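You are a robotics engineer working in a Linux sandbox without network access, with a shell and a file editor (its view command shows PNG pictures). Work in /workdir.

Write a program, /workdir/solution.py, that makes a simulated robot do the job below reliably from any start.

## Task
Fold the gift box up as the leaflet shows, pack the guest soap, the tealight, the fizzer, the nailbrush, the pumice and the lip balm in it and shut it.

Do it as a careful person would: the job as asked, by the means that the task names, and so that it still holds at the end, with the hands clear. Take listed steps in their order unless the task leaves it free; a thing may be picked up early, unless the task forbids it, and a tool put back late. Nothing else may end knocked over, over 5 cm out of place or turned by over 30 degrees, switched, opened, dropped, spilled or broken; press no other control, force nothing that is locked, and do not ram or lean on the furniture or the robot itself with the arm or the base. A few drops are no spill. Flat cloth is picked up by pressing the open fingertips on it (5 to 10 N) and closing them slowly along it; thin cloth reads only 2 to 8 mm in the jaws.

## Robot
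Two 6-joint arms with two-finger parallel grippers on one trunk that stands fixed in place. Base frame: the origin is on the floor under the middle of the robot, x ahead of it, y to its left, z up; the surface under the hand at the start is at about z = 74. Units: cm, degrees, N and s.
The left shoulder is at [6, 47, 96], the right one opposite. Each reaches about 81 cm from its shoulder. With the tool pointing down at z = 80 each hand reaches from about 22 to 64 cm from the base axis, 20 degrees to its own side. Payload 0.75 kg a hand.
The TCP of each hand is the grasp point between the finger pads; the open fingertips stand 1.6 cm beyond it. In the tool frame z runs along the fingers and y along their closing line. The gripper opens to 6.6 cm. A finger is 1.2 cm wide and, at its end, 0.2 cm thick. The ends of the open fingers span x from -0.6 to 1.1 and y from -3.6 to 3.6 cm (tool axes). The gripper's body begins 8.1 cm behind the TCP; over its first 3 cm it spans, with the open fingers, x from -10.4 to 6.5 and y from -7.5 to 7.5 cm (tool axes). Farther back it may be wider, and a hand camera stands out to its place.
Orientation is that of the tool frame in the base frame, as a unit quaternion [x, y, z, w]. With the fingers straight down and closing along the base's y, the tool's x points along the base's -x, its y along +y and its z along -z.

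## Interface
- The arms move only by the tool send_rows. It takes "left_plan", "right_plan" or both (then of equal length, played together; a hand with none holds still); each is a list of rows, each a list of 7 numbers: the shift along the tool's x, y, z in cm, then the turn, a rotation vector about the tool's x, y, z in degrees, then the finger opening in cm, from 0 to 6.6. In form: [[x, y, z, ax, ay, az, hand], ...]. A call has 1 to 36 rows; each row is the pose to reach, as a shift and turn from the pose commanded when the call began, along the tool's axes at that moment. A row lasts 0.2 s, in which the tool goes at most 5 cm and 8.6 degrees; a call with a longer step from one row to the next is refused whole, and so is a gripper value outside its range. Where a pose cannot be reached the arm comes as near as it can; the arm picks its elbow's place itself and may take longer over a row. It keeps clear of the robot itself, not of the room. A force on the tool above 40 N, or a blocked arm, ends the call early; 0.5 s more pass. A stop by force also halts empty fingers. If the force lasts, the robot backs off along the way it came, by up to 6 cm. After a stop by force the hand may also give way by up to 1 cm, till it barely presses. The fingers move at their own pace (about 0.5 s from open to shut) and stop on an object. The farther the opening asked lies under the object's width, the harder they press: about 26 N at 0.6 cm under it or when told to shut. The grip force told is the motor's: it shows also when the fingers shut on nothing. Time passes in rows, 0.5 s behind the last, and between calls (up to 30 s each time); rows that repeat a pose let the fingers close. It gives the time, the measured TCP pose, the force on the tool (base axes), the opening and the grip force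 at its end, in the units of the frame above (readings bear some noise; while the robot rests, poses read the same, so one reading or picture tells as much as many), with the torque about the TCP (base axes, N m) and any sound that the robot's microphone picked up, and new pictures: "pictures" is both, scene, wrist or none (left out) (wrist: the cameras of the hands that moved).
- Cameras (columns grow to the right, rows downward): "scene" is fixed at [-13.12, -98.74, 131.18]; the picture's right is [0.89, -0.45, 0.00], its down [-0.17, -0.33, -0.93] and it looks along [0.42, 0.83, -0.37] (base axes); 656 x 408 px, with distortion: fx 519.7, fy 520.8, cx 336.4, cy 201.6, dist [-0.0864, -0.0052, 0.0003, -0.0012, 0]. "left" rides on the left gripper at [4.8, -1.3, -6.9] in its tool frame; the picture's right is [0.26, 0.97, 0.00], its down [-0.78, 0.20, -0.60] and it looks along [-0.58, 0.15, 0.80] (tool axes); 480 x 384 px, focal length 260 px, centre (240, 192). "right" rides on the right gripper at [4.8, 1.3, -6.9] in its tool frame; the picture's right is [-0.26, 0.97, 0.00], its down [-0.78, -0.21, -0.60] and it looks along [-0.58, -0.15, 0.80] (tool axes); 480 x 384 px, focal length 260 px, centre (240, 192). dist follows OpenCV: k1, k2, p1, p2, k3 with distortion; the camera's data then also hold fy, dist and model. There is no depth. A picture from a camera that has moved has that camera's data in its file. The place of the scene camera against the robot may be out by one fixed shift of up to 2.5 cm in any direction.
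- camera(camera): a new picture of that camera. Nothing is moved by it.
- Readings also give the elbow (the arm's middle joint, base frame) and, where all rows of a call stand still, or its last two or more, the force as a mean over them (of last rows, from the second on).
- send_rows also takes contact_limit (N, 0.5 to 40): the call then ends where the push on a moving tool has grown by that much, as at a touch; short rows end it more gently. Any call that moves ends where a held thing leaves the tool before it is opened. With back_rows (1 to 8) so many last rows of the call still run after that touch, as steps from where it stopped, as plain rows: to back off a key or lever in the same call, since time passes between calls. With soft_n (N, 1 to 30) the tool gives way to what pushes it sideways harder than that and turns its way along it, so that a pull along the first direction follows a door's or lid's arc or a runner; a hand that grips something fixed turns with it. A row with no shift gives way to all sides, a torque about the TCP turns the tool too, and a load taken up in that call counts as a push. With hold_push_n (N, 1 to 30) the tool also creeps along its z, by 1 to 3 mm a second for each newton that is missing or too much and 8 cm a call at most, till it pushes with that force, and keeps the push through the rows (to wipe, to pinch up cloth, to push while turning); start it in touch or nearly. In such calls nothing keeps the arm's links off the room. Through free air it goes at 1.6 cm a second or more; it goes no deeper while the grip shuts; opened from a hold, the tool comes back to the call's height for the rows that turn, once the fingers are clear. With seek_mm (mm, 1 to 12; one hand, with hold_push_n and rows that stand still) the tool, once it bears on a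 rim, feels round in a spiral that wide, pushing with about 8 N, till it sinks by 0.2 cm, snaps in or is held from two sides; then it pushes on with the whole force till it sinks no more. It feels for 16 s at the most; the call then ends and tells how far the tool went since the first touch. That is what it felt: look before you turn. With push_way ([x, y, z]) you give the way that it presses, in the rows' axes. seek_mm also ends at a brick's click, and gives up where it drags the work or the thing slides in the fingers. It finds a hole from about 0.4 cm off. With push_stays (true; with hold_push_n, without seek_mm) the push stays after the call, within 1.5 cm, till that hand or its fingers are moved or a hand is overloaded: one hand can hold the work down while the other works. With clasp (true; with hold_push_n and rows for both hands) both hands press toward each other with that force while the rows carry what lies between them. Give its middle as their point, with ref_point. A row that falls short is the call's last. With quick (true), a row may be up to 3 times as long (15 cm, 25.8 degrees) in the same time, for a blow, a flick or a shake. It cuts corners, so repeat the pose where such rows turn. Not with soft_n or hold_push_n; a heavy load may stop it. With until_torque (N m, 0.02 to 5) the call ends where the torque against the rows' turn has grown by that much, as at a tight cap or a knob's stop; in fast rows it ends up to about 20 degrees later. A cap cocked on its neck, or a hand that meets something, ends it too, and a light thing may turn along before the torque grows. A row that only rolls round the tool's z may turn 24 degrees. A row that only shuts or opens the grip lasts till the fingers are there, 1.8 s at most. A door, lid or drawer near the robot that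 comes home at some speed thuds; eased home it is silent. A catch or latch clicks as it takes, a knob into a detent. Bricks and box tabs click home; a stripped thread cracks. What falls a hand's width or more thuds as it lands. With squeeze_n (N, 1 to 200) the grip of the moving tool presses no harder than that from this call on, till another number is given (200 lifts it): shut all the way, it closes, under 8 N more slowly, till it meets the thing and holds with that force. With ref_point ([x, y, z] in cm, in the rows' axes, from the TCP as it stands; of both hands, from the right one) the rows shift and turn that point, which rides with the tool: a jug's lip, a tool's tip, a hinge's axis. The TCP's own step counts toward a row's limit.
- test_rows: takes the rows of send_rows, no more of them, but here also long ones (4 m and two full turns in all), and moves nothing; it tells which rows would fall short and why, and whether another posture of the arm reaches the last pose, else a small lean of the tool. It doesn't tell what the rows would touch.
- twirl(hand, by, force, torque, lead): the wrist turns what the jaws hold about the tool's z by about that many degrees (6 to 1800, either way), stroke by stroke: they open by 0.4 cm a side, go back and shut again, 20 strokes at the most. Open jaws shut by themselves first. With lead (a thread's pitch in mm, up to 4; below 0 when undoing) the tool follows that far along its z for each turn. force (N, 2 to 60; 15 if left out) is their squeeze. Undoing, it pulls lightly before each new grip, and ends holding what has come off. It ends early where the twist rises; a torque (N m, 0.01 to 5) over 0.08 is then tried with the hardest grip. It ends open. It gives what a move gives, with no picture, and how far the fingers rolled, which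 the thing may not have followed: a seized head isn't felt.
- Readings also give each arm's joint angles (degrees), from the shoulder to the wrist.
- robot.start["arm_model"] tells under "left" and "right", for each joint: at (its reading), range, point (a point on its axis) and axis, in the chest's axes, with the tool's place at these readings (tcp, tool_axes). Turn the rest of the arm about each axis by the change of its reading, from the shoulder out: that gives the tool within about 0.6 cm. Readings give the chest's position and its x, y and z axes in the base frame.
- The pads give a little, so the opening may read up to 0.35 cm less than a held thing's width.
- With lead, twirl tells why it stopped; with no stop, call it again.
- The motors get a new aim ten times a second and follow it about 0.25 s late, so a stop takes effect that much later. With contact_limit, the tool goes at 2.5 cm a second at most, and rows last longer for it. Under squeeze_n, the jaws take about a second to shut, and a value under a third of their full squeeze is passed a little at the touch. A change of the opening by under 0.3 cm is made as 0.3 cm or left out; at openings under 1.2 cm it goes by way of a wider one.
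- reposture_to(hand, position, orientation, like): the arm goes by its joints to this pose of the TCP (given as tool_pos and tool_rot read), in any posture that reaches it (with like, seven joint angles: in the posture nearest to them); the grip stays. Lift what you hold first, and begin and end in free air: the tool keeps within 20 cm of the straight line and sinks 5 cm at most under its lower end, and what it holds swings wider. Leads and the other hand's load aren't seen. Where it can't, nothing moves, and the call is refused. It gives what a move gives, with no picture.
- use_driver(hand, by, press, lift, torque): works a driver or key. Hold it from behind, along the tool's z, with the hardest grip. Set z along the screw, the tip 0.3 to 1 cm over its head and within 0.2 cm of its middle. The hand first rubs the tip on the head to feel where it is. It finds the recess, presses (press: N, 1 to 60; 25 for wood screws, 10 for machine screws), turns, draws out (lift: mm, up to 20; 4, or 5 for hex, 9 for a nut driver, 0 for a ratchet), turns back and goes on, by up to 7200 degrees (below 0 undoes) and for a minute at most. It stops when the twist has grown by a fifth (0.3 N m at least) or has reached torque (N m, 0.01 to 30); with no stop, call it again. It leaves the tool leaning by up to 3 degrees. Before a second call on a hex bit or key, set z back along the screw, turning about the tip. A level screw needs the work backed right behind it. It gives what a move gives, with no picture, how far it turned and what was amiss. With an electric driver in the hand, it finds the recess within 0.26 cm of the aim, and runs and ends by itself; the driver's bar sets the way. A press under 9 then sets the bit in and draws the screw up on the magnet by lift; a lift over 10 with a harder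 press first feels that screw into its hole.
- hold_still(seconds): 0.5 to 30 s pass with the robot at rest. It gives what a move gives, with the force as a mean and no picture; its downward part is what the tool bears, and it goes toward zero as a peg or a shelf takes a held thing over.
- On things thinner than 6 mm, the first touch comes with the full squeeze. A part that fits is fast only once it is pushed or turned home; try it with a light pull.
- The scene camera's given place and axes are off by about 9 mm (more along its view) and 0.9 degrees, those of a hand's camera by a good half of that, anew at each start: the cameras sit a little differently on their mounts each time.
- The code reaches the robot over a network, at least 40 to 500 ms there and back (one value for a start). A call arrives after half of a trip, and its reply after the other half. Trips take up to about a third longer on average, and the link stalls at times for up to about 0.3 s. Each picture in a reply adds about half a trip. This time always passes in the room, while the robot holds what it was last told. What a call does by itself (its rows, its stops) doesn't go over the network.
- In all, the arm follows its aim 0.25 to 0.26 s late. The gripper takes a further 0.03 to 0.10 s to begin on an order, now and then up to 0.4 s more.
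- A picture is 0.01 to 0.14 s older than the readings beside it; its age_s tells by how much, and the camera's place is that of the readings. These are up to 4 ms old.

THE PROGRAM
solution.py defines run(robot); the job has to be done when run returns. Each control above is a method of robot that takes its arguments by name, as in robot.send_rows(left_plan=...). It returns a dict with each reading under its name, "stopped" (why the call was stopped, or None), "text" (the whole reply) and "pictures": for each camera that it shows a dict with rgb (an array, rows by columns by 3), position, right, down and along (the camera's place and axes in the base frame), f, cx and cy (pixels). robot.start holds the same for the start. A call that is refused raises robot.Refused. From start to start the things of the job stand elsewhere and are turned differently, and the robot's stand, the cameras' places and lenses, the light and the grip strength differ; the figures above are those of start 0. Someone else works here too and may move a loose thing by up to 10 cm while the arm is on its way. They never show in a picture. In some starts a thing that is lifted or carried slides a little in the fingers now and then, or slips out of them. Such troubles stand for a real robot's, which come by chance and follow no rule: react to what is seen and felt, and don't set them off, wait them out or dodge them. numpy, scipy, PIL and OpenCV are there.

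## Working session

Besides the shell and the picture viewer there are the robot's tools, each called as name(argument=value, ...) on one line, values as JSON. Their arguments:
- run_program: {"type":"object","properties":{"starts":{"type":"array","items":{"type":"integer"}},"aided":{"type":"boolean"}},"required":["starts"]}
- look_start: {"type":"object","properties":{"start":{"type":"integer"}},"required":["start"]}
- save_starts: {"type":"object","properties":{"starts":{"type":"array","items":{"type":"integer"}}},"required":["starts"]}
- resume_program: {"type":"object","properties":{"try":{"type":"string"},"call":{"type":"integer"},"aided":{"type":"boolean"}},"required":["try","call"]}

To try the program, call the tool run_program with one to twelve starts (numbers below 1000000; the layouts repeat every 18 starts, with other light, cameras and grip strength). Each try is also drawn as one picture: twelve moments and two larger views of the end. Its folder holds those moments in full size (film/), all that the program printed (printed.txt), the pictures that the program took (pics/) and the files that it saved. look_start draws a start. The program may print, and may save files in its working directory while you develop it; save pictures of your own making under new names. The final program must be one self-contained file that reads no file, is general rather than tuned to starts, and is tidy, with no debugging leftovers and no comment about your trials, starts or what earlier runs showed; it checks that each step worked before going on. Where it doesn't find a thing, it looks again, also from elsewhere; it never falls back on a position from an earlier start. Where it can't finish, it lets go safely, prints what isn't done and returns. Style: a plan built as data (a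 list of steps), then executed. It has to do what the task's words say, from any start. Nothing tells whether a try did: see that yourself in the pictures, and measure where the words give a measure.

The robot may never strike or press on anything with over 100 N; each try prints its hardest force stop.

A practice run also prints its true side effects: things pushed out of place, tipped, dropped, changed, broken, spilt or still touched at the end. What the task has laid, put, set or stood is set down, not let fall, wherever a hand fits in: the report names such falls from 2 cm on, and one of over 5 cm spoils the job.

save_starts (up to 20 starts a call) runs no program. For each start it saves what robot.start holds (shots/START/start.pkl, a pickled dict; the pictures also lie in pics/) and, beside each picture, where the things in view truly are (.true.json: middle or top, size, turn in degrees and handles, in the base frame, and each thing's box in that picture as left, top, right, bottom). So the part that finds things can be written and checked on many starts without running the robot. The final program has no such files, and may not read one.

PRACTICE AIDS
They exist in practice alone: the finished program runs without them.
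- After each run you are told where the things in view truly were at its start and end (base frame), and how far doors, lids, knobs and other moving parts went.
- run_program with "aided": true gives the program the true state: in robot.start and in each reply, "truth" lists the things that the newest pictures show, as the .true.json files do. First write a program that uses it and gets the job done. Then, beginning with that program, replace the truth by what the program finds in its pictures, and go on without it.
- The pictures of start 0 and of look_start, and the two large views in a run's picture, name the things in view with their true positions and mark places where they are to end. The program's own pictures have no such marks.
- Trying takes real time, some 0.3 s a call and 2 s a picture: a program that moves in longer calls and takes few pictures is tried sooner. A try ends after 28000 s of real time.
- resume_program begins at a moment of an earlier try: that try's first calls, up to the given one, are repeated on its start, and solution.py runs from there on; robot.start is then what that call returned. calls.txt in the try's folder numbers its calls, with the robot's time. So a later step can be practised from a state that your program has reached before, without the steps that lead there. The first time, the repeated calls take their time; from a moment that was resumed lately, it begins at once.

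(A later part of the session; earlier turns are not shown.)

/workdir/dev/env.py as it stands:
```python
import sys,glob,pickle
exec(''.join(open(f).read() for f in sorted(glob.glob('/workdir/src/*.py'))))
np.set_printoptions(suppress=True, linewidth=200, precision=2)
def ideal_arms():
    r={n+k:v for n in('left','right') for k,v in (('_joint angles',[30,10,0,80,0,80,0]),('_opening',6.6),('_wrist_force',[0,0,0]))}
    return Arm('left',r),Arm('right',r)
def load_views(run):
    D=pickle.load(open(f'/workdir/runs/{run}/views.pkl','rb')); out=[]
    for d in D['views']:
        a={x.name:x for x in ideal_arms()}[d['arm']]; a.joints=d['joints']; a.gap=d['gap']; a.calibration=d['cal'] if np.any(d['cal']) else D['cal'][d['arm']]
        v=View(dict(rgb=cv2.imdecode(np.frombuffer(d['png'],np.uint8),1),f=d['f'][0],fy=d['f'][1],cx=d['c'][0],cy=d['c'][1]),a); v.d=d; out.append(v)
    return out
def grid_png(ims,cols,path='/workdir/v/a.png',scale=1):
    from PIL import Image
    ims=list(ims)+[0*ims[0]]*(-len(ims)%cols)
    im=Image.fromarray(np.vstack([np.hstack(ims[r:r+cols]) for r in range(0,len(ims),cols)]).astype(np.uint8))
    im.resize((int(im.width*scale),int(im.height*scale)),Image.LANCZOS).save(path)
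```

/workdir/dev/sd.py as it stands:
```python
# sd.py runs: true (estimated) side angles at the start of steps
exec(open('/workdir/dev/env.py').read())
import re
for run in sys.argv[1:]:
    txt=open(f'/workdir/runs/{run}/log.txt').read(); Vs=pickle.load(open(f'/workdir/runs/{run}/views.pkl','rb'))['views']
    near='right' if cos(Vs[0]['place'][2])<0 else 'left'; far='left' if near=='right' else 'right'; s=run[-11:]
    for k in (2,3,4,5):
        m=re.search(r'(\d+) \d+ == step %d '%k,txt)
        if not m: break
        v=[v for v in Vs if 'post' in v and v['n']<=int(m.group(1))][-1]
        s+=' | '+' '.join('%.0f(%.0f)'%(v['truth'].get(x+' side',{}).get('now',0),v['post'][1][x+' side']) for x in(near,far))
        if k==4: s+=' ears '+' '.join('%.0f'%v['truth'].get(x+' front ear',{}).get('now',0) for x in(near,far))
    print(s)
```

run_program(starts=[35,48,44,50,41,46,37,33,52,57,58,61], aided=true)

```text
start 35: the program ran to its end; ended at 1169 s after 419 calls; force stops 0; side effects: none; picture: runs/063_start35/film.png
truly, at the start (base frame, cm): gift box middle [41.2, 0.0, 74.1], turned 38.0 degrees; guest soap middle [30.8, 36.6, 74.9], turned 43.0 degrees; gift box inside top [41.1, 0.1, 74.3], turned 38.0 degrees; tealight middle [45.9, 26.2, 74.8], turned 11.0 degrees; fizzer middle [51.4, 34.4, 74.9], turned -141.0 degrees; nailbrush middle [38.4, -30.1, 74.9], turned 36.0 degrees; pumice middle [49.7, -46.2, 74.9], turned -162.0 degrees; lip balm middle [48.0, -29.7, 74.9], turned -10.0 degrees; gift box left front ear middle [38.3, -15.0, 74.1], turned to -0.0 degrees (shut 90.0, open 0.0); gift box left side middle [32.1, -7.1, 74.1], turned to 0.0 degrees (shut 90.0, open 0.0); gift box front wall middle [47.2, -7.7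, 74.1], turned to -0.0 degrees (shut 90.0, open 0.0); gift box wall top middle [48.9, -9.8, 74.1], turned to -0.0 degrees (shut 90.0, open 0.0); gift box inner wall middle [50.5, -11.9, 74.1], turned to 0.0 degrees (shut 90.0, open 0.0); gift box back wall middle [35.2, 7.7, 74.1], turned to -0.0 degrees (shut 90.0, open 0.0); gift box lid middle [29.5, 15.0, 74.1], turned to -0.0 degrees (shut 90.0, open 0.0); gift box right back ear middle [44.3, 14.7, 74.1], turned to 0.0 degrees (shut 90.0, open 0.0)
truly, at the end (base frame, cm): gift box middle [40.5, -5.7, 74.1], turned -3.0 degrees; gift box inside top [40.5, -5.5, 74.3], turned -3.0 degrees; gift box wall top middle [40.0, -12.8, 78.9], turned to 79.2 degrees (shut 90.0, open 0.0); gift box front wall middle [40.0, -13.1, 76.5], turned to 89.5 degrees (shut 90.0, open 0.0); gift box inner wall middle [40.1, -12.4, 76.7], turned to 99.8 degrees (shut 90.0, open 0.0); gift box lid middle [40.5, -5.0, 78.5], turned to 95.1 degrees (shut 90.0, open 0.0); gift box right side middle [49.6, -6.2, 76.5], turned to 89.7 degrees (shut 90.0, open 0.0); gift box right lid wing middle [49.2, -5.7, 76.7], turned to 89.9 degrees (shut 90.0, open 0.0); gift box left side middle [31.4, -5.2, 76.5], turned to 91.5 degrees (shut 90.0, open 0.0); gift box left lid wing middle [31.8, -4.7, 76.7], turned to 89.0 degrees (shut 90.0, open 0.0); leaflet middle [72.5, -16.8, 87.3], turned -85.0 degrees; gift box back wall middle [40.9, 1.8, 76.5], turned to 87.5 degrees (shut 90.0, open 0.0)
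truly, parts that move: gift box left front ear turns from 90 (shut) to 0 (open) degrees: -0 at the start, -78.9 to 161.2 on the way, 89.6 at the end; gift box left side turns from 90 (shut) to 0 (open) degrees: 0 at the start, 0 to 161.3 on the way, 91.5 at the end; gift box front wall turns from 90 (shut) to 0 (open) degrees: -0 at the start, -0 to 90.7 on the way, 89.5 at the end; gift box wall top turns from 90 (shut) to 0 (open) degrees: -0 at the start, -0 to 98.4 on the way, 79.2 at the end; gift box inner wall turns from 90 (shut) to 0 (open) degrees: 0 at the start, -0.8 to 121.7 on the way, 99.8 at the end; gift box back wall turns from 90 (shut) to 0 (open) degrees: -0 at the start, -0.1 to 90.6 on the way, 87.5 at the end; gift box lid turns from 90 (shut) to 0 (open) degrees: -0 at the start, -2.4 to 95.1 on the way, 95.1 at the end; gift box right back ear turns from 90 (shut) to 0 (open) degrees: 0 at the start, -76.5 to 147.4 on the way, 89.5 at the end
151 roll the front wall over and lock it: TEST abort.
reached step 18, call 419, t 1169, real 3767

start 48: the program ran to its end; ended at 883 s after 404 calls; force stops 0; side effects: none; picture: runs/063_start48/film.png
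truly, at the start (base frame, cm): gift box middle [43.9, 0.7, 74.1], turned 27.0 degrees; guest soap middle [59.8, 27.6, 74.9], turned -12.0 degrees; gift box inside top [43.8, 0.9, 74.3], turned 27.0 degrees; tealight middle [47.8, 32.7, 74.8], turned -120.0 degrees; fizzer middle [40.1, 36.8, 74.9], turned 67.0 degrees; nailbrush middle [47.6, -35.4, 74.9], turned -120.0 degrees; pumice middle [34.0, -40.3, 74.9], turned 164.0 degrees; lip balm middle [36.2, -29.7, 74.9], turned 48.0 degrees; gift box lid middle [35.3, 17.7, 74.1], turned to 0.0 degrees (shut 90.0, open 0.0); gift box lid flap middle [31.4, 25.6, 74.1], turned to 0.0 degrees (shut 90.0, open 0.0); gift box right lid wing middle [44.6, 22.7, 74.1], turned to 0.0 degrees (shut 90.0, open 0.0); gift box left front ear middle [38.1, -13.4, 74.1], turned to -0.0 degrees (shut 90.0, open 0.0); gift box back wall middle [39.5, 9.4, 74.1], turned to -0.0 degrees (shut 90.0, open 0.0); gift box left lid wing middle [25.8, 13.2, 74.1], turned to 0.0 degrees (shut 90.0, open 0.0); gift box right back ear middle [49.8, 14.6, 74.1], turned to 0.0 degrees (shut 90.0, open 0.0); gift box inner wall middle [50.7, -12.8, 74.1], turned to 0.0 degrees (shut 90.0, open 0.0)
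truly, at the end (base frame, cm): gift box middle [41.5, -5.5, 74.2], turned 0.0 degrees; guest soap middle [59.8, 27.6, 74.9], turned -12.0 degrees; gift box inside top [41.5, -5.3, 74.3], turned 0.0 degrees; tealight middle [47.8, 32.7, 74.8], turned -120.0 degrees; fizzer middle [40.1, 36.8, 74.9], turned 67.0 degrees; nailbrush middle [47.6, -35.4, 74.9], turned -120.0 degrees; pumice middle [34.0, -40.3, 74.9], turned 164.0 degrees; lip balm middle [36.2, -29.7, 74.9], turned 48.0 degrees; gift box wall top middle [41.6, -15.8, 78.2], turned to 32.8 degrees (shut 90.0, open 0.0); gift box inner wall middle [41.6, -13.7, 79.3], turned to 76.8 degrees (shut 90.0, open 0.0); gift box lid flap middle [41.3, 22.3, 74.2], turned to 0.0 degrees (shut 90.0, open 0.0); gift box front wall middle [41.6, -14.4, 76.0], turned to 52.2 degrees (shut 90.0, open 0.0); gift box right front ear middle [48.0, -12.8, 76.7], turned to 84.3 degrees (shut 90.0, open 0.0); gift box left front ear middle [35.4, -12.7, 76.4], turned to 88.5 degrees (shut 90.0, open 0.0); gift box lid middle [41.4, 13.5, 74.2], turned to -0.0 degrees (shut 90.0, open 0.0); gift box left lid wing middle [30.9, 13.7, 74.2], turned to 0.1 degrees (shut 90.0, open 0.0)
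truly, parts that move: gift box lid turns from 90 (shut) to 0 (open) degrees: 0 at the start, -0.1 to 0 on the way, -0 at the end; gift box lid flap turns from 90 (shut) to 0 (open) degrees: 0 at the start, 0 to 0 on the way, 0 at the end; gift box right lid wing turns from 90 (shut) to 0 (open) degrees: 0 at the start, 0 to 0 on the way, 0 at the end; gift box left front ear turns from 90 (shut) to 0 (open) degrees: -0 at the start, -78.6 to 167.5 on the way, 88.5 at the end; gift box back wall turns from 90 (shut) to 0 (open) degrees: -0 at the start, -0.1 to 0.3 on the way, 0 at the end; gift box left lid wing turns from 90 (shut) to 0 (open) degrees: 0 at the start, 0 to 0.1 on the way, 0.1 at the end; gift box right back ear turns from 90 (shut) to 0 (open) degrees: 0 at the start, -38.8 to 0 on the way, -21.6 at the end; gift box inner wall turns from 90 (shut) to 0 (open) degrees: 0 at the start, -0.4 to 125.3 on the way, 76.8 at the end
268 roll the front wall over and lock it: the tabs do not click in.
316 roll the front wall over and lock it: the tabs do not click in.
349 roll the front wall over and lock it: the tabs jam on the base.
398 roll the front wall over and lock it: the tabs do not click in.
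reached step 4, call 404, t 883, real 3554

start 44: the program ran to its end; ended at 1178 s after 459 calls; force stops 0; side effects: none; picture: runs/063_start44/film.png
truly, at the start (base frame, cm): gift box middle [37.6, 5.9, 74.1], turned 166.0 degrees; guest soap middle [27.7, 30.7, 74.9], turned 89.0 degrees; gift box inside top [37.5, 5.7, 74.3], turned 166.0 degrees; tealight middle [36.4, 30.5, 74.8], turned -51.0 degrees; fizzer middle [48.4, 28.8, 74.9], turned 172.0 degrees; nailbrush middle [30.0, -31.1, 74.9], turned -46.0 degrees; pumice middle [45.1, -37.0, 74.9], turned 58.0 degrees; lip balm middle [53.5, -43.9, 74.9], turned 80.0 degrees; gift box lid middle [33.1, -12.6, 74.1], turned to 0.0 degrees (shut 90.0, open 0.0); gift box back wall middle [35.3, -3.6, 74.1], turned to -0.0 degrees (shut 90.0, open 0.0); gift box lid flap middle [31.0, -21.1, 74.1], turned to 0.0 degrees (shut 90.0, open 0.0); gift box right lid wing middle [22.8, -10.4, 74.1], turned to 0.0 degrees (shut 90.0, open 0.0); gift box left lid wing middle [43.2, -15.4, 74.1], turned to 0.0 degrees (shut 90.0, open 0.0); gift box right back ear middle [24.1, -0.8, 74.1], turned to 0.0 degrees (shut 90.0, open 0.0); gift box left back ear middle [46.4, -6.3, 74.1], turned to 0.0 degrees (shut 90.0, open 0.0); gift box right front ear middle [28.8, 18.3, 74.1], turned to -0.0 degrees (shut 90.0, open 0.0)
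truly, at the end (base frame, cm): gift box middle [37.5, -4.8, 74.1], turned -176.0 degrees; guest soap middle [42.3, -7.8, 75.2], turned -87.0 degrees; gift box inside top [37.5, -5.0, 74.3], turned -176.0 degrees; tealight middle [31.7, -2.9, 75.1], turned -78.0 degrees; fizzer middle [36.0, -2.3, 75.2], turned 144.0 degrees; nailbrush middle [37.6, -7.7, 75.2], turned 93.0 degrees; pumice middle [33.0, -7.9, 75.2], turned 94.0 degrees; gift box back wall middle [38.1, -12.3, 76.5], turned to 87.5 degrees (shut 90.0, open 0.0); gift box left back ear middle [44.5, -11.4, 76.5], turned to 89.4 degrees (shut 90.0, open 0.0); gift box right back ear middle [31.6, -12.4, 76.5], turned to 89.5 degrees (shut 90.0, open 0.0); gift box lid middle [37.6, -5.5, 78.5], turned to 95.1 degrees (shut 90.0, open 0.0); gift box wall top middle [37.0, 2.3, 78.9], turned to 81.3 degrees (shut 90.0, open 0.0); gift box left lid wing middle [46.3, -4.6, 76.7], turned to 89.0 degrees (shut 90.0, open 0.0); gift box right lid wing middle [28.9, -5.9, 76.7], turned to 89.7 degrees (shut 90.0, open 0.0); gift box left side middle [46.7, -4.1, 76.5], turned to 89.8 degrees (shut 90.0, open 0.0); gift box right side middle [28.4, -5.5, 76.5], turned to 89.7 degrees (shut 90.0, open 0.0)
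truly, parts that move: gift box lid turns from 90 (shut) to 0 (open) degrees: 0 at the start, -0.4 to 95.1 on the way, 95.1 at the end; gift box back wall turns from 90 (shut) to 0 (open) degrees: -0 at the start, -0.6 to 90.6 on the way, 87.5 at the end; gift box lid flap turns from 90 (shut) to 0 (open) degrees: 0 at the start, 0 to 120.1 on the way, 84.6 at the end; gift box right lid wing turns from 90 (shut) to 0 (open) degrees: 0 at the start, 0 to 172 on the way, 89.7 at the end; gift box left lid wing turns from 90 (shut) to 0 (open) degrees: 0 at the start, 0 to 172 on the way, 89 at the end; gift box right back ear turns from 90 (shut) to 0 (open) degrees: 0 at the start, -78.9 to 171.6 on the way, 89.5 at the end; gift box left back ear turns from 90 (shut) to 0 (open) degrees: 0 at the start, -77.4 to 163 on the way, 89.4 at the end; gift box right front ear turns from 90 (shut) to 0 (open) degrees: -0 at the start, -78.9 to 168.3 on the way, 89.6 at the end
301 fold the near wing of the lid: the right wing stays flat.
358 pack the guest soap: no way is found to move the guest soap.
reached step 18, call 459, t 1178, real 3737

start 50: the program ran to its end; ended at 1168 s after 429 calls; force stops 0; side effects: none; picture: runs/063_start50/film.png
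truly, at the start (base frame, cm): gift box middle [45.6, 9.4, 74.1], turned 164.0 degrees; guest soap middle [55.0, 50.1, 74.9], turned -63.0 degrees; gift box inside top [45.5, 9.2, 74.3], turned 164.0 degrees; tealight middle [59.1, 28.1, 74.8], turned 160.0 degrees; fizzer middle [45.0, 35.1, 74.9], turned -40.0 degrees; nailbrush middle [53.5, -43.6, 74.9], turned 31.0 degrees; pumice middle [74.4, -30.0, 74.9], turned -125.0 degrees; lip balm middle [37.3, -35.9, 74.9], turned 52.0 degrees; gift box right lid wing middle [30.1, -6.3, 74.1], turned to 0.0 degrees (shut 90.0, open 0.0); gift box lid middle [40.3, -8.9, 74.1], turned to 0.0 degrees (shut 90.0, open 0.0); gift box lid flap middle [37.8, -17.4, 74.1], turned to 0.0 degrees (shut 90.0, open 0.0); gift box back wall middle [42.9, 0.0, 74.1], turned to -0.0 degrees (shut 90.0, open 0.0); gift box right back ear middle [31.8, 3.2, 74.1], turned to 0.0 degrees (shut 90.0, open 0.0); gift box left lid wing middle [50.3, -12.1, 74.1], turned to 0.0 degrees (shut 90.0, open 0.0); gift box left back ear middle [53.9, -3.2, 74.1], turned to 0.0 degrees (shut 90.0, open 0.0); gift box right side middle [34.5, 12.6, 74.1], turned to 0.0 degrees (shut 90.0, open 0.0)
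truly, at the end (base frame, cm): gift box inside top [37.8, 8.0, 74.3], turned 180.0 degrees; gift box wall top middle [37.8, 15.3, 78.9], turned to 79.9 degrees (shut 90.0, open 0.0); gift box front wall middle [37.8, 15.6, 76.5], turned to 89.5 degrees (shut 90.0, open 0.0); gift box inner wall middle [37.8, 14.9, 76.7], turned to 99.1 degrees (shut 90.0, open 0.0); gift box lid flap middle [37.8, 14.4, 76.3], turned to 84.4 degrees (shut 90.0, open 0.0); gift box lid middle [37.8, 7.4, 78.5], turned to 95.2 degrees (shut 90.0, open 0.0); gift box left side middle [46.9, 8.1, 76.5], turned to 91.6 degrees (shut 90.0, open 0.0); gift box left lid wing middle [46.5, 7.6, 76.7], turned to 89.9 degrees (shut 90.0, open 0.0); gift box right side middle [28.7, 8.2, 76.5], turned to 91.4 degrees (shut 90.0, open 0.0)
truly, parts that move: gift box right lid wing turns from 90 (shut) to 0 (open) degrees: 0 at the start, 0 to 172 on the way, 89.8 at the end; gift box lid turns from 90 (shut) to 0 (open) degrees: 0 at the start, -4.2 to 95.2 on the way, 95.2 at the end; gift box lid flap turns from 90 (shut) to 0 (open) degrees: 0 at the start, 0 to 121 on the way, 84.4 at the end; gift box back wall turns from 90 (shut) to 0 (open) degrees: -0 at the start, -0.3 to 90.6 on the way, 87.5 at the end; gift box right back ear turns from 90 (shut) to 0 (open) degrees: 0 at the start, -78.9 to 166.8 on the way, 89.5 at the end; gift box left lid wing turns from 90 (shut) to 0 (open) degrees: 0 at the start, 0 to 172 on the way, 89.9 at the end; gift box left back ear turns from 90 (shut) to 0 (open) degrees: 0 at the start, -78 to 169.7 on the way, 89.3 at the end; gift box right side turns from 90 (shut) to 0 (open) degrees: 0 at the start, 0 to 161.8 on the way, 91.4 at the end
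351 pack the fizzer: the fizzer is not in the fingers.
reached step 18, call 429, t 1168, real 3592

start 41: the program ran to its end; ended at 1123 s after 434 calls; force stops 0; side effects: none; picture: runs/063_start41/film.png
truly, at the start (base frame, cm): gift box middle [35.9, 0.7, 74.1], turned -166.0 degrees; guest soap middle [31.9, 25.0, 74.9], turned 123.0 degrees; gift box inside top [36.0, 0.5, 74.3], turned -166.0 degrees; tealight middle [41.6, 26.9, 74.8], turned -153.0 degrees; fizzer middle [54.6, 26.5, 74.9], turned 27.0 degrees; nailbrush middle [63.1, -43.4, 74.9], turned -1.0 degrees; pumice middle [54.3, -31.5, 74.9], turned -18.0 degrees; lip balm middle [29.9, -33.2, 74.9], turned 54.0 degrees; gift box right lid wing middle [30.4, -20.6, 74.1], turned to 0.0 degrees (shut 90.0, open 0.0); gift box right back ear middle [27.1, -11.5, 74.1], turned to 0.0 degrees (shut 90.0, open 0.0); gift box lid middle [40.5, -17.8, 74.1], turned to 0.0 degrees (shut 90.0, open 0.0); gift box back wall middle [38.3, -8.8, 74.1], turned to -0.0 degrees (shut 90.0, open 0.0); gift box right front ear middle [22.4, 7.6, 74.1], turned to -0.0 degrees (shut 90.0, open 0.0); gift box lid flap middle [42.7, -26.3, 74.1], turned to 0.0 degrees (shut 90.0, open 0.0); gift box right side middle [24.8, -2.1, 74.1], turned to 0.0 degrees (shut 90.0, open 0.0); gift box front wall middle [33.6, 10.2, 74.1], turned to -0.0 degrees (shut 90.0, open 0.0)
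truly, at the end (base frame, cm): gift box middle [37.5, 7.9, 74.1], turned -176.0 degrees; guest soap middle [42.0, 5.3, 75.2], turned -86.0 degrees; gift box inside top [37.6, 7.7, 74.3], turned -176.0 degrees; tealight middle [31.5, 9.8, 75.1], turned -177.0 degrees; fizzer middle [36.0, 10.1, 75.2], turned -60.0 degrees; nailbrush middle [37.5, 4.6, 75.2], turned 94.0 degrees; pumice middle [33.0, 4.2, 75.2], turned 95.0 degrees; lip balm middle [41.9, 11.3, 75.2], turned 31.0 degrees; gift box wall top middle [37.0, 15.0, 78.9], turned to 82.4 degrees (shut 90.0, open 0.0); gift box front wall middle [37.0, 15.3, 76.5], turned to 89.4 degrees (shut 90.0, open 0.0); gift box inner wall middle [37.0, 14.6, 76.6], turned to 96.6 degrees (shut 90.0, open 0.0); gift box lid flap middle [37.1, 14.1, 76.3], turned to 84.4 degrees (shut 90.0, open 0.0); gift box lid middle [37.6, 7.2, 78.5], turned to 95.2 degrees (shut 90.0, open 0.0); gift box left side middle [46.7, 8.6, 76.5], turned to 89.7 degrees (shut 90.0, open 0.0); gift box left lid wing middle [46.2, 8.0, 76.7], turned to 91.7 degrees (shut 90.0, open 0.0); gift box right lid wing middle [28.9, 6.7, 76.7], turned to 89.6 degrees (shut 90.0, open 0.0)
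truly, parts that move: gift box right lid wing turns from 90 (shut) to 0 (open) degrees: 0 at the start, 0 to 172 on the way, 89.6 at the end; gift box right back ear turns from 90 (shut) to 0 (open) degrees: 0 at the start, -78.9 to 165.2 on the way, 89.7 at the end; gift box lid turns from 90 (shut) to 0 (open) degrees: 0 at the start, -0.6 to 95.3 on the way, 95.2 at the end; gift box back wall turns from 90 (shut) to 0 (open) degrees: -0 at the start, -0.7 to 90.6 on the way, 87.5 at the end; gift box right front ear turns from 90 (shut) to 0 (open) degrees: -0 at the start, -78.9 to 165.3 on the way, 89.6 at the end; gift box lid flap turns from 90 (shut) to 0 (open) degrees: 0 at the start, 0 to 121.1 on the way, 84.4 at the end; gift box right side turns from 90 (shut) to 0 (open) degrees: 0 at the start, 0 to 161.2 on the way, 89.7 at the end; gift box front wall turns from 90 (shut) to 0 (open) degrees: -0 at the start, -0 to 90.6 on the way, 89.4 at the end
393 pack the lip balm: the lip balm is not in the fingers.
reached step 18, call 434, t 1123, real 3526

start 46: the program ran to its end; ended at 965 s after 398 calls; force stops 0; side effects: none; picture: runs/063_start46/film.png
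truly, at the start (base frame, cm): gift box middle [33.7, -1.3, 74.1], turned -160.0 degrees; guest soap middle [29.0, 24.0, 74.9], turned 144.0 degrees; gift box inside top [33.7, -1.5, 74.3], turned -160.0 degrees; tealight middle [40.0, 23.4, 74.8], turned 177.0 degrees; fizzer middle [46.4, 22.3, 74.9], turned -63.0 degrees; nailbrush middle [34.4, -38.4, 74.9], turned -28.0 degrees; pumice middle [53.2, -33.5, 74.9], turned -71.0 degrees; lip balm middle [44.8, -44.4, 74.9], turned -175.0 degrees; gift box lid middle [40.1, -19.3, 74.1], turned to 0.0 degrees (shut 90.0, open 0.0); gift box right lid wing middle [30.3, -23.1, 74.1], turned to 0.0 degrees (shut 90.0, open 0.0); gift box lid flap middle [43.1, -27.5, 74.1], turned to 0.0 degrees (shut 90.0, open 0.0); gift box back wall middle [37.0, -10.6, 74.1], turned to -0.0 degrees (shut 90.0, open 0.0); gift box right back ear middle [26.1, -14.4, 74.1], turned to 0.0 degrees (shut 90.0, open 0.0); gift box left lid wing middle [50.1, -16.0, 74.1], turned to 0.0 degrees (shut 90.0, open 0.0); gift box front wall middle [30.4, 7.9, 74.1], turned to -0.0 degrees (shut 90.0, open 0.0); gift box wall top middle [29.5, 10.4, 74.1], turned to -0.0 degrees (shut 90.0, open 0.0)
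truly, at the end (base frame, cm): gift box middle [37.7, -7.5, 74.1], turned -177.0 degrees; guest soap middle [42.4, -9.7, 75.2], turned -88.0 degrees; gift box inside top [37.7, -7.6, 74.3], turned -177.0 degrees; tealight middle [31.8, -5.3, 75.1], turned 149.0 degrees; fizzer middle [35.9, -5.1, 75.2], turned -149.0 degrees; nailbrush middle [37.3, -10.6, 75.2], turned 93.0 degrees; pumice middle [33.0, -10.5, 75.2], turned 93.0 degrees; lip balm middle [41.3, -4.3, 75.2], turned 99.0 degrees; gift box back wall middle [38.1, -15.0, 76.5], turned to 87.5 degrees (shut 90.0, open 0.0); gift box left back ear middle [44.6, -14.2, 76.5], turned to 89.4 degrees (shut 90.0, open 0.0); gift box right back ear middle [31.6, -15.0, 76.5], turned to 89.4 degrees (shut 90.0, open 0.0); gift box lid middle [37.7, -8.2, 78.5], turned to 95.2 degrees (shut 90.0, open 0.0); gift box left lid wing middle [46.4, -7.4, 76.7], turned to 91.0 degrees (shut 90.0, open 0.0); gift box left side middle [46.8, -6.9, 76.5], turned to 89.7 degrees (shut 90.0, open 0.0); gift box right lid wing middle [29.0, -8.5, 76.7], turned to 89.7 degrees (shut 90.0, open 0.0); gift box right side middle [28.5, -8.0, 76.5], turned to 89.7 degrees (shut 90.0, open 0.0)
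truly, parts that move: gift box lid turns from 90 (shut) to 0 (open) degrees: 0 at the start, -0.7 to 95.2 on the way, 95.2 at the end; gift box right lid wing turns from 90 (shut) to 0 (open) degrees: 0 at the start, 0 to 172 on the way, 89.7 at the end; gift box lid flap turns from 90 (shut) to 0 (open) degrees: 0 at the start, 0 to 124.4 on the way, 84.4 at the end; gift box back wall turns from 90 (shut) to 0 (open) degrees: -0 at the start, -0.3 to 90.6 on the way, 87.5 at the end; gift box right back ear turns from 90 (shut) to 0 (open) degrees: 0 at the start, -78.9 to 165.1 on the way, 89.4 at the end; gift box left lid wing turns from 90 (shut) to 0 (open) degrees: 0 at the start, 0 to 172 on the way, 91 at the end; gift box front wall turns from 90 (shut) to 0 (open) degrees: -0 at the start, -0 to 90.7 on the way, 89.4 at the end; gift box wall top turns from 90 (shut) to 0 (open) degrees: -0 at the start, -0 to 98.4 on the way, 82 at the end
reached step 18, call 398, t 965, real 3166

start 37: the program ran to its end; ended at 1158 s after 431 calls; force stops 0; side effects: none; picture: runs/063_start37/film.png
truly, at the start (base frame, cm): gift box middle [49.9, -15.4, 74.1], turned 14.0 degrees; guest soap middle [50.5, 25.0, 74.9], turned -20.0 degrees; gift box inside top [49.9, -15.2, 74.3], turned 14.0 degrees; tealight middle [46.1, 35.4, 74.8], turned 77.0 degrees; fizzer middle [36.5, 26.5, 74.9], turned -120.0 degrees; nailbrush middle [55.9, -49.7, 74.9], turned -102.0 degrees; pumice middle [34.2, -39.6, 74.9], turned -78.0 degrees; lip balm middle [56.6, -39.7, 74.9], turned 109.0 degrees; gift box left side middle [38.8, -18.2, 74.1], turned to 0.0 degrees (shut 90.0, open 0.0); gift box left front ear middle [41.2, -27.8,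 74.1], turned to -0.0 degrees (shut 90.0, open 0.0); gift box left back ear middle [36.4, -8.7, 74.1], turned to 0.0 degrees (shut 90.0, open 0.0); gift box left lid wing middle [35.0, 0.8, 74.1], turned to 0.0 degrees (shut 90.0, open 0.0); gift box lid flap middle [43.1, 11.6, 74.1], turned to 0.0 degrees (shut 90.0, open 0.0); gift box front wall middle [52.3, -24.8, 74.1], turned to -0.0 degrees (shut 90.0, open 0.0); gift box lid middle [45.3, 3.1, 74.1], turned to 0.0 degrees (shut 90.0, open 0.0); gift box wall top middle [53.0, -27.4, 74.1], turned to -0.0 degrees (shut 90.0, open 0.0)
truly, at the end (base frame, cm): gift box inside top [36.3, 1.8, 74.3], turned -13.0 degrees; gift box back wall middle [38.0, 9.0, 76.5], turned to 87.5 degrees (shut 90.0, open 0.0); gift box wall top middle [34.6, -5.3, 78.9], turned to 79.8 degrees (shut 90.0, open 0.0); gift box front wall middle [34.5, -5.6, 76.5], turned to 89.5 degrees (shut 90.0, open 0.0); gift box inner wall middle [34.7, -4.9, 76.7], turned to 99.2 degrees (shut 90.0, open 0.0); gift box lid middle [36.4, 2.3, 78.5], turned to 95.2 degrees (shut 90.0, open 0.0); gift box left lid wing middle [27.9, 4.1, 76.7], turned to 89.7 degrees (shut 90.0, open 0.0)
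truly, parts that move: gift box left side turns from 90 (shut) to 0 (open) degrees: 0 at the start, 0 to 160.8 on the way, 89.8 at the end; gift box left front ear turns from 90 (shut) to 0 (open) degrees: -0 at the start, -78 to 164.5 on the way, 89.6 at the end; gift box left back ear turns from 90 (shut) to 0 (open) degrees: 0 at the start, -78 to 161.4 on the way, 89.4 at the end; gift box left lid wing turns from 90 (shut) to 0 (open) degrees: 0 at the start, 0 to 172 on the way, 89.7 at the end; gift box lid flap turns from 90 (shut) to 0 (open) degrees: 0 at the start, 0 to 122.4 on the way, 84.4 at the end; gift box front wall turns from 90 (shut) to 0 (open) degrees: -0 at the start, -0 to 90.6 on the way, 89.5 at the end; gift box lid turns from 90 (shut) to 0 (open) degrees: 0 at the start, -4 to 95.2 on the way, 95.2 at the end; gift box wall top turns from 90 (shut) to 0 (open) degrees: -0 at the start, -0 to 98.4 on the way, 79.8 at the end
reached step 18, call 431, t 1157, real 3777

start 33: the program ran to its end; ended at 1232 s after 461 calls; force stops 2, the hardest at 40 N; side effects: none; picture: runs/063_start33/film.png
truly, at the start (base frame, cm): gift box middle [39.7, 0.5, 74.1], turned 155.0 degrees; guest soap middle [37.5, 29.7, 74.9], turned 149.0 degrees; gift box inside top [39.6, 0.3, 74.3], turned 155.0 degrees; tealight middle [34.0, 36.6, 74.8], turned 114.0 degrees; fizzer middle [48.4, 35.9, 74.9], turned 45.0 degrees; nailbrush middle [35.1, -38.5, 74.9], turned 71.0 degrees; pumice middle [47.9, -30.3, 74.9], turned -123.0 degrees; lip balm middle [60.8, -39.3, 74.9], turned -165.0 degrees; gift box right front ear middle [33.5, 14.4, 74.1], turned to -0.0 degrees (shut 90.0, open 0.0); gift box right side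 middle [29.3, 5.3, 74.1], turned to 0.0 degrees (shut 90.0, open 0.0); gift box back wall middle [35.6, -8.4, 74.1], turned to -0.0 degrees (shut 90.0, open 0.0); gift box front wall middle [43.8, 9.4, 74.1], turned to -0.0 degrees (shut 90.0, open 0.0); gift box lid middle [31.7, -16.8, 74.1], turned to 0.0 degrees (shut 90.0, open 0.0); gift box wall top middle [45.0, 11.8, 74.1], turned to -0.0 degrees (shut 90.0, open 0.0); gift box inner wall middle [46.1, 14.2, 74.1], turned to 0.0 degrees (shut 90.0, open 0.0); gift box right lid wing middle [22.1, -12.7, 74.1], turned to 0.0 degrees (shut 90.0, open 0.0)
truly, at the end (base frame, cm): gift box inside top [36.9, -6.6, 74.3], turned -177.0 degrees; gift box back wall middle [37.3, -13.9, 76.5], turned to 87.5 degrees (shut 90.0, open 0.0); gift box lid middle [36.9, -7.1, 78.5], turned to 95.2 degrees (shut 90.0, open 0.0); gift box left side middle [46.0, -5.9, 76.5], turned to 89.7 degrees (shut 90.0, open 0.0); gift box right lid wing middle [28.2, -7.4, 76.7], turned to 89.5 degrees (shut 90.0, open 0.0); gift box right side middle [27.7, -6.9, 76.5], turned to 90.1 degrees (shut 90.0, open 0.0); gift box wall top middle [36.5, 0.7, 78.9], turned to 80.2 degrees (shut 90.0, open 0.0); gift box front wall middle [36.5, 1.0, 76.5], turned to 89.5 degrees (shut 90.0, open 0.0)
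truly, parts that move: gift box right front ear turns from 90 (shut) to 0 (open) degrees: -0 at the start, -78.9 to 166.1 on the way, 89.6 at the end; gift box right side turns from 90 (shut) to 0 (open) degrees: 0 at the start, 0 to 161.2 on the way, 90.1 at the end; gift box back wall turns from 90 (shut) to 0 (open) degrees: -0 at the start, -0.3 to 90.6 on the way, 87.5 at the end; gift box front wall turns from 90 (shut) to 0 (open) degrees: -0 at the start, -0 to 90.6 on the way, 89.5 at the end; gift box lid turns from 90 (shut) to 0 (open) degrees: 0 at the start, -3.8 to 95.3 on the way, 95.2 at the end; gift box wall top turns from 90 (shut) to 0 (open) degrees: -0 at the start, -1.2 to 98.4 on the way, 80.2 at the end; gift box inner wall turns from 90 (shut) to 0 (open) degrees: 0 at the start, -0.9 to 110.2 on the way, 98.8 at the end; gift box right lid wing turns from 90 (shut) to 0 (open) degrees: 0 at the start, 0 to 172 on the way, 89.5 at the end
222 fold the flap of the lid: stopped in row 12 (left hand): the force on the tool passed its limit at 40 N (the r
249 fold the flap of the lid: stopped in row 4 (left hand): the force on the tool passed its limit at 40 N (the re
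290 fold the near wing of the lid: a hand fell short of its path.
419 pack the lip balm: the lip balm is not in the fingers.
reached step 18, call 460, t 1232, real 4138

start 52: the program ran to its end; ended at 1101 s after 444 calls; force stops 0; side effects: none; picture: runs/063_start52/film.png
truly, at the start (base frame, cm): gift box middle [42.5, -7.0, 74.1], turned -145.0 degrees; guest soap middle [44.1, 22.3, 74.9], turned -138.0 degrees; gift box inside top [42.6, -7.2, 74.3], turned -145.0 degrees; tealight middle [34.6, 26.3, 74.8], turned -81.0 degrees; fizzer middle [51.4, 32.5, 74.9], turned -140.0 degrees; nailbrush middle [47.4, -39.9, 74.9], turned 40.0 degrees; pumice middle [62.2, -36.7, 74.9], turned -79.0 degrees; lip balm middle [41.2, -49.8, 74.9], turned -123.0 degrees; gift box left front ear middle [46.3, 7.7, 74.1], turned to -0.0 degrees (shut 90.0, open 0.0); gift box inner wall middle [33.9, 5.4, 74.1], turned to 0.0 degrees (shut 90.0, open 0.0); gift box wall top middle [35.4, 3.2, 74.1], turned to -0.0 degrees (shut 90.0, open 0.0); gift box right lid wing middle [44.8, -28.9, 74.1], turned to 0.0 degrees (shut 90.0, open 0.0); gift box front wall middle [36.9, 1.0, 74.1], turned to -0.0 degrees (shut 90.0, open 0.0); gift box lid middle [53.2, -22.7, 74.1], turned to 0.0 degrees (shut 90.0, open 0.0); gift box right back ear middle [38.5, -21.5, 74.1], turned to 0.0 degrees (shut 90.0, open 0.0); gift box lid flap middle [58.2, -30.0, 74.1], turned to 0.0 degrees (shut 90.0, open 0.0)
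truly, at the end (base frame, cm): gift box middle [37.4, -7.5, 74.1], turned -177.0 degrees; gift box inside top [37.4, -7.7, 74.3], turned -177.0 degrees; gift box back wall middle [37.8, -15.0, 76.5], turned to 87.7 degrees (shut 90.0, open 0.0); gift box lid middle [37.5, -8.2, 78.5], turned to 95.1 degrees (shut 90.0, open 0.0); gift box left side middle [46.6, -7.1, 76.5], turned to 89.7 degrees (shut 90.0, open 0.0); gift box right lid wing middle [28.8, -8.4, 76.7], turned to 90.2 degrees (shut 90.0, open 0.0); gift box right side middle [28.3, -7.9, 76.5], turned to 89.7 degrees (shut 90.0, open 0.0); gift box wall top middle [37.1, -0.4, 78.9], turned to 81.4 degrees (shut 90.0, open 0.0); gift box lid flap middle [37.1, -1.2, 76.3], turned to 84.6 degrees (shut 90.0, open 0.0); gift box inner wall middle [37.1, -0.8, 76.6], turned to 97.6 degrees (shut 90.0, open 0.0)
truly, parts that move: gift box left front ear turns from 90 (shut) to 0 (open) degrees: -0 at the start, -34.6 to 166.3 on the way, 91.5 at the end; gift box inner wall turns from 90 (shut) to 0 (open) degrees: 0 at the start, 0 to 109.1 on the way, 97.6 at the end; gift box wall top turns from 90 (shut) to 0 (open) degrees: -0 at the start, -0.1 to 98.5 on the way, 81.4 at the end; gift box right lid wing turns from 90 (shut) to 0 (open) degrees: 0 at the start, 0 to 171.9 on the way, 90.2 at the end; gift box front wall turns from 90 (shut) to 0 (open) degrees: -0 at the start, -0 to 90.7 on the way, 89.4 at the end; gift box lid turns from 90 (shut) to 0 (open) degrees: 0 at the start, -0.6 to 95.2 on the way, 95.1 at the end; gift box right back ear turns from 90 (shut) to 0 (open) degrees: 0 at the start, -78.9 to 165.5 on the way, 89.4 at the end; gift box lid flap turns from 90 (shut) to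 0 (open) degrees: 0 at the start, 0 to 127 on the way, 84.6 at the end
reached step 18, call 444, t 1101, real 3619

start 57: the program ran to its end; ended at 1273 s after 427 calls; force stops 0; side effects: none; picture: runs/063_start57/film.png
truly, at the start (base frame, cm): gift box middle [42.8, 4.8, 74.1], turned 164.0 degrees; guest soap middle [36.6, 38.4, 74.9], turned -63.0 degrees; gift box inside top [42.7, 4.7, 74.3], turned 164.0 degrees; tealight middle [35.7, 29.9, 74.8], turned 30.0 degrees; fizzer middle [47.4, 38.9, 74.9], turned -8.0 degrees; nailbrush middle [60.4, -45.5, 74.9], turned 103.0 degrees; pumice middle [45.9, -40.6, 74.9], turned 53.0 degrees; lip balm middle [37.7, -33.1, 74.9], turned -5.0 degrees; gift box right front ear middle [34.6, 17.7, 74.1], turned to -0.0 degrees (shut 90.0, open 0.0); gift box front wall middle [45.5, 14.2, 74.1], turned to -0.0 degrees (shut 90.0, open 0.0); gift box wall top middle [46.3, 16.8, 74.1], turned to -0.0 degrees (shut 90.0, open 0.0); gift box inner wall middle [47.1, 19.3, 74.1], turned to 0.0 degrees (shut 90.0, open 0.0); gift box right side middle [31.7, 8.1, 74.1], turned to 0.0 degrees (shut 90.0, open 0.0); gift box lid middle [37.4, -13.4, 74.1], turned to 0.0 degrees (shut 90.0, open 0.0); gift box right lid wing middle [27.3, -10.7, 74.1], turned to 0.0 degrees (shut 90.0, open 0.0); gift box lid flap middle [34.9, -21.9, 74.1], turned to 0.0 degrees (shut 90.0, open 0.0)
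truly, at the end (base frame, cm): gift box middle [40.5, 0.9, 74.1], turned -177.0 degrees; guest soap middle [44.9, -2.2, 75.2], turned -88.0 degrees; gift box inside top [40.5, 0.8, 74.3], turned -177.0 degrees; tealight middle [34.5, 3.2, 75.1], turned 17.0 degrees; fizzer middle [38.6, 3.3, 75.2], turned -159.0 degrees; nailbrush middle [40.2, -2.1, 75.2], turned -87.0 degrees; pumice middle [35.6, -2.2, 75.2], turned 93.0 degrees; lip balm middle [44.2, 3.9, 75.2], turned 147.0 degrees; gift box wall top middle [40.2, 8.0, 78.9], turned to 80.6 degrees (shut 90.0, open 0.0); gift box front wall middle [40.2, 8.4, 76.5], turned to 89.5 degrees (shut 90.0, open 0.0); gift box inner wall middle [40.2, 7.6, 76.6], turned to 98.4 degrees (shut 90.0, open 0.0); gift box back wall middle [40.9, -6.6, 76.5], turned to 87.5 degrees (shut 90.0, open 0.0); gift box left back ear middle [47.3, -5.8, 76.5], turned to 89.4 degrees (shut 90.0, open 0.0); gift box lid middle [40.5, 0.2, 78.5], turned to 95.2 degrees (shut 90.0, open 0.0)
truly, parts that move: gift box right front ear turns from 90 (shut) to 0 (open) degrees: -0 at the start, -78.9 to 164.7 on the way, 89.6 at the end; gift box front wall turns from 90 (shut) to 0 (open) degrees: -0 at the start, -0 to 90.9 on the way, 89.5 at the end; gift box wall top turns from 90 (shut) to 0 (open) degrees: -0 at the start, -1.6 to 98.5 on the way, 80.6 at the end; gift box inner wall turns from 90 (shut) to 0 (open) degrees: 0 at the start, -1.2 to 109.4 on the way, 98.4 at the end; gift box right side turns from 90 (shut) to 0 (open) degrees: 0 at the start, 0 to 161.5 on the way, 89.7 at the end; gift box lid turns from 90 (shut) to 0 (open) degrees: 0 at the start, -2.8 to 95.2 on the way, 95.2 at the end; gift box right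 lid wing turns from 90 (shut) to 0 (open) degrees: 0 at the start, 0 to 172 on the way, 89.9 at the end; gift box lid flap turns from 90 (shut) to 0 (open) degrees: 0 at the start, 0 to 124.4 on the way, 84.5 at the end
reached step 18, call 427, t 1273, real 4244

start 58: the program ran to its end; ended at 1186 s after 455 calls; force stops 0; side effects: none; picture: runs/063_start58/film.png
truly, at the start (base frame, cm): gift box middle [48.7, -5.0, 74.1], turned -174.0 degrees; guest soap middle [62.8, 22.5, 74.9], turned 46.0 degrees; gift box inside top [48.7, -5.2, 74.3], turned -174.0 degrees; tealight middle [66.6, 14.6, 74.8], turned -96.0 degrees; fizzer middle [43.8, 25.6, 74.9], turned 82.0 degrees; nailbrush middle [58.7, -47.1, 74.9], turned 85.0 degrees; pumice middle [43.1, -41.0, 74.9], turned 12.0 degrees; lip balm middle [49.7, -43.3, 74.9], turned -87.0 degrees; gift box right lid wing middle [40.2, -25.3, 74.1], turned to 0.0 degrees (shut 90.0, open 0.0); gift box right back ear middle [38.2, -15.9, 74.1], turned to 0.0 degrees (shut 90.0, open 0.0); gift box lid middle [50.6, -24.0, 74.1], turned to 0.0 degrees (shut 90.0, open 0.0); gift box back wall middle [49.7, -14.8, 74.1], turned to -0.0 degrees (shut 90.0, open 0.0); gift box lid flap middle [51.5, -32.7, 74.1], turned to 0.0 degrees (shut 90.0, open 0.0); gift box right side middle [37.2, -6.2, 74.1], turned to 0.0 degrees (shut 90.0, open 0.0); gift box right front ear middle [36.3, 3.8, 74.1], turned to -0.0 degrees (shut 90.0, open 0.0); gift box left lid wing middle [61.0, -23.2, 74.1], turned to 0.0 degrees (shut 90.0, open 0.0)
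truly, at the end (base frame, cm): gift box middle [42.9, 5.6, 74.1], turned -179.0 degrees; guest soap middle [47.6, 2.2, 75.2], turned -88.0 degrees; gift box inside top [42.9, 5.5, 74.3], turned -179.0 degrees; tealight middle [37.3, 7.9, 75.1], turned 117.0 degrees; fizzer middle [41.4, 8.3, 75.2], turned -67.0 degrees; nailbrush middle [42.8, 2.7, 75.2], turned -89.0 degrees; pumice middle [38.0, 2.8, 75.2], turned 91.0 degrees; lip balm middle [46.8, 8.8, 75.2], turned 94.0 degrees; gift box wall top middle [42.7, 12.7, 78.9], turned to 83.0 degrees (shut 90.0, open 0.0); gift box front wall middle [42.7, 13.1, 76.5], turned to 89.4 degrees (shut 90.0, open 0.0); gift box inner wall middle [42.8, 12.3, 76.6], turned to 96.1 degrees (shut 90.0, open 0.0); gift box lid middle [42.9, 4.9, 78.5], turned to 94.9 degrees (shut 90.0, open 0.0); gift box right side middle [33.7, 5.5, 76.5], turned to 89.7 degrees (shut 90.0, open 0.0); gift box right lid wing middle [34.2, 5.0, 76.7], turned to 89.3 degrees (shut 90.0, open 0.0); gift box left lid wing middle [51.5, 5.3, 76.7], turned to 91.7 degrees (shut 90.0, open 0.0); gift box left side middle [52.0, 5.8, 76.5], turned to 89.7 degrees (shut 90.0, open 0.0)
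truly, parts that move: gift box right lid wing turns from 90 (shut) to 0 (open) degrees: 0 at the start, -0.1 to 172 on the way, 89.3 at the end; gift box right back ear turns from 90 (shut) to 0 (open) degrees: 0 at the start, -78.9 to 155.6 on the way, 89.4 at the end; gift box lid turns from 90 (shut) to 0 (open) degrees: 0 at the start, -1.3 to 94.9 on the way, 94.9 at the end; gift box back wall turns from 90 (shut) to 0 (open) degrees: -0 at the start, -0.7 to 90.6 on the way, 87.8 at the end; gift box lid flap turns from 90 (shut) to 0 (open) degrees: 0 at the start, 0 to 124.9 on the way, 84.8 at the end; gift box right side turns from 90 (shut) to 0 (open) degrees: 0 at the start, -0.4 to 161.6 on the way, 89.7 at the end; gift box right front ear turns from 90 (shut) to 0 (open) degrees: -0 at the start, -78.9 to 166.3 on the way, 89.6 at the end; gift box left lid wing turns from 90 (shut) to 0 (open) degrees: 0 at the start, 0 to 172 on the way, 91.7 at the end
reached step 18, call 455, t 1186, real 3660

start 61: the program ran to its end; ended at 1089 s after 435 calls; force stops 0; side effects: none; picture: runs/063_start61/film.png
truly, at the start (base frame, cm): gift box middle [42.9, -10.2, 74.1], turned -169.0 degrees; guest soap middle [48.2, 33.7, 74.9], turned -3.0 degrees; gift box inside top [42.9, -10.4, 74.3], turned -169.0 degrees; tealight middle [28.0, 13.8, 74.8], turned -135.0 degrees; fizzer middle [54.6, 21.5, 74.9], turned -2.0 degrees; nailbrush middle [58.4, -49.4, 74.9], turned 61.0 degrees; pumice middle [34.9, -50.9, 74.9], turned -84.0 degrees; lip balm middle [27.6, -30.3, 74.9], turned 52.0 degrees; gift box inner wall middle [39.9, 4.6, 74.1], turned to 0.0 degrees (shut 90.0, open 0.0); gift box wall top middle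 [40.4, 2.0, 74.1], turned to -0.0 degrees (shut 90.0, open 0.0); gift box front wall middle [40.9, -0.6, 74.1], turned to -0.0 degrees (shut 90.0, open 0.0); gift box right front ear middle [29.6, -2.7, 74.1], turned to -0.0 degrees (shut 90.0, open 0.0); gift box left front ear middle [52.2, 1.8, 74.1], turned to -0.0 degrees (shut 90.0, open 0.0); gift box right side middle [31.6, -12.5, 74.1], turned to 0.0 degrees (shut 90.0, open 0.0); gift box right back ear middle [33.5, -22.0, 74.1], turned to 0.0 degrees (shut 90.0, open 0.0); gift box right lid wing middle [36.4, -31.2, 74.1], turned to 0.0 degrees (shut 90.0, open 0.0)
truly, at the end (base frame, cm): gift box middle [38.6, -5.9, 74.1], turned -176.0 degrees; guest soap middle [43.1, -8.3, 75.2], turned 95.0 degrees; gift box inside top [38.6, -6.1, 74.3], turned -176.0 degrees; tealight middle [32.7, -3.3, 75.1], turned -161.0 degrees; fizzer middle [37.0, -2.9, 75.2], turned -104.0 degrees; nailbrush middle [38.6, -9.1, 75.2], turned -85.0 degrees; pumice middle [33.7, -9.3, 75.2], turned -86.0 degrees; gift box back wall middle [39.2, -13.4, 76.5], turned to 87.7 degrees (shut 90.0, open 0.0); gift box left back ear middle [45.7, -12.5, 76.5], turned to 89.4 degrees (shut 90.0, open 0.0); gift box right back ear middle [32.7, -13.5, 76.5], turned to 89.7 degrees (shut 90.0, open 0.0); gift box lid middle [38.7, -6.6, 78.5], turned to 95.0 degrees (shut 90.0, open 0.0); gift box left lid wing middle [47.4, -5.7, 76.7], turned to 88.9 degrees (shut 90.0, open 0.0); gift box right lid wing middle [30.0, -7.1, 76.7], turned to 89.9 degrees (shut 90.0, open 0.0); gift box left side middle [47.7, -5.2, 76.5], turned to 89.7 degrees (shut 90.0, open 0.0); gift box right side middle [29.5, -6.6, 76.5], turned to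 89.7 degrees (shut 90.0, open 0.0); gift box wall top middle [38.1, 1.2, 78.9], turned to 80.5 degrees (shut 90.0, open 0.0)
truly, parts that move: gift box inner wall turns from 90 (shut) to 0 (open) degrees: 0 at the start, -0.4 to 109.4 on the way, 98.6 at the end; gift box wall top turns from 90 (shut) to 0 (open) degrees: -0 at the start, -0.5 to 98.3 on the way, 80.5 at the end; gift box front wall turns from 90 (shut) to 0 (open) degrees: -0 at the start, -0 to 91 on the way, 89.5 at the end; gift box right front ear turns from 90 (shut) to 0 (open) degrees: -0 at the start, -77.5 to 169.1 on the way, 89.6 at the end; gift box left front ear turns from 90 (shut) to 0 (open) degrees: -0 at the start, -73.3 to 157.4 on the way, 89.8 at the end; gift box right side turns from 90 (shut) to 0 (open) degrees: 0 at the start, 0 to 160.5 on the way, 89.7 at the end; gift box right back ear turns from 90 (shut) to 0 (open) degrees: 0 at the start, -77.5 to 172 on the way, 89.7 at the end; gift box right lid wing turns from 90 (shut) to 0 (open) degrees: 0 at the start, 0 to 172 on the way, 89.9 at the end
337 pack the guest soap: the guest soap is not in the fingers.
reached step 18, call 435, t 1089, real 3627
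```

```bash
cd /workdir; cp -r src src_063; grep -h "SQ" runs/063_*/log.txt | cut -c1-150; grep -n "== step\|##" runs/063_start48/log.txt | cut -c1-140; python dev/sd.py $(ls runs | grep ^063_)
```

```text
115 312 SQ 8 LS=92 box [40.3 -5.6 10.4] l [1.5 2.2 0.6] F[ 6. -2. 16.] r [-9.7 -7.2  3.6] F[-6. -1.  3.]
117 318 SQ after 91.9
200 514 SQ 8 RS=92 box [ 41.1  -0.1 179.9] l [-1.8 -2.1  0.9] F[-4. -1. 17.] r [10.2  6.9  3.3] F[12.  9. 10.]
202 521 SQ after 91.6
98 222 SQ 8 LS=92 box [  40.    -1.4 -160.2] l [-10.2  -6.1   3.2] F[-12.   2.  -4.] r [2.2 2.  0.8] F[ 5. -1. 16.]
100 228 SQ after 88.6
106 239 SQ 8 RS=92 box [40.4 -3.1 -0.3] l [-2.3  2.1  0.8] F[-10.   6.  16.] r [10.6 -5.6  3.6] F[17.  4. -5.]
108 246 SQ after 86.1
110 253 SQ 14 RS=92 box [40.3 -3.1 -2.3] l [-2.   2.2  0.8] F[-8.  0. 14.] r [10.6 -5.2  3.4] F[17.  1. -2.]
112 259 SQ after 86.1
125 329 SQ 8 RS=92 box [ 40.4   2.9 174.9] l [10.2 -7.   3.5] F[ 8. -5.  7.] r [-2.2  1.8  0.8] F[-4.  5. 16.]
127 336 SQ after 91.9
220 537 SQ 8 RS=90 box [ 40.9  -2.6 179. ] l [-1.7 -1.8  0.7] F[-1. -3. 17.] r [10.   6.8  3.3] F[9. 5. 5.]
222 543 SQ after 90.7
211 549 SQ 8 RS=92 box [  43.5   -0.4 -180.5] l [-1.9 -2.2  0.7] F[ 0. -7. 18.] r [9.9 7.  3.5] F[13.  8.  6.]
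213 555 SQ after 91.6
2:19 48 == step 0 fold up the near side
25:57 122 == step 1 fold up the far side
44:84 182 == step 2 turn in the right front ear
58:112 259 == step 3 turn in the left front ear
63:123 292 == step 4 roll the front wall over and lock it
129:170 409 ## Trying to roll the front wall over and lock it: TEST abort.
184:219 504 ## Trying to roll the front wall over and lock it: the tabs do not click in.
239:268 598 ## Trying to roll the front wall over and lock it: the tabs do not click in.
292:316 689 ## Trying to roll the front wall over and lock it: the tabs do not click in.
330:349 773 ## Trying to roll the front wall over and lock it: the tabs jam on the base.
384:398 870 ## Trying to roll the front wall over and lock it: the tabs do not click in.
063_start33 | 94(94) 90(89) | 90(91) 91(90) | 88(88) 91(91) ears 88 84 | 90(90) 90(90)
063_start35 | 95(94) 92(90) | 90(91) 90(90) | 92(92) 90(91) ears 86 80 | 90(90) 90(90)
063_start37 | 90(92) 91(90) | 90(92) 91(90) | 86(88) 91(92) ears 87 85 | 90(89) 90(90)
063_start41 | 90(90) 91(91) | 90(88) 91(91) | 92(93) 91(92) ears 88 89 | 92(91) 91(90)
063_start44 | 90(93) 90(89) | 90(93) 90(89) | 92(91) 90(91) ears 88 86 | 92(92) 91(90)
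063_start46 | 91(92) 88(89) | 91(95) 89(88) | 90(91) 88(89) ears 87 87 | 90(90) 90(89)
063_start48 | 93(93) 86(86) | 90(93) 86(87) | 86(88) 86(87) ears 88 82
063_start50 | 87(87) 91(90) | 90(90) 92(92) | 92(91) 92(92) ears 92 84 | 92(91) 90(89)
063_start52 | 94(96) 88(87) | 93(96) 88(88) | 92(93) 88(87) ears 88 88 | 90(90) 90(90)
063_start57 | 88(89) 92(92) | 88(89) 92(92) | 91(90) 92(92) ears 88 82 | 90(90) 90(90)
063_start58 | 90(88) 89(89) | 90(91) 89(89) | 92(94) 89(90) ears 88 92 | 92(91) 90(90)
063_start61 | 90(90) 88(88) | 90(91) 88(88) | 92(91) 88(89) ears 89 82 | 90(91) 90(90)
```

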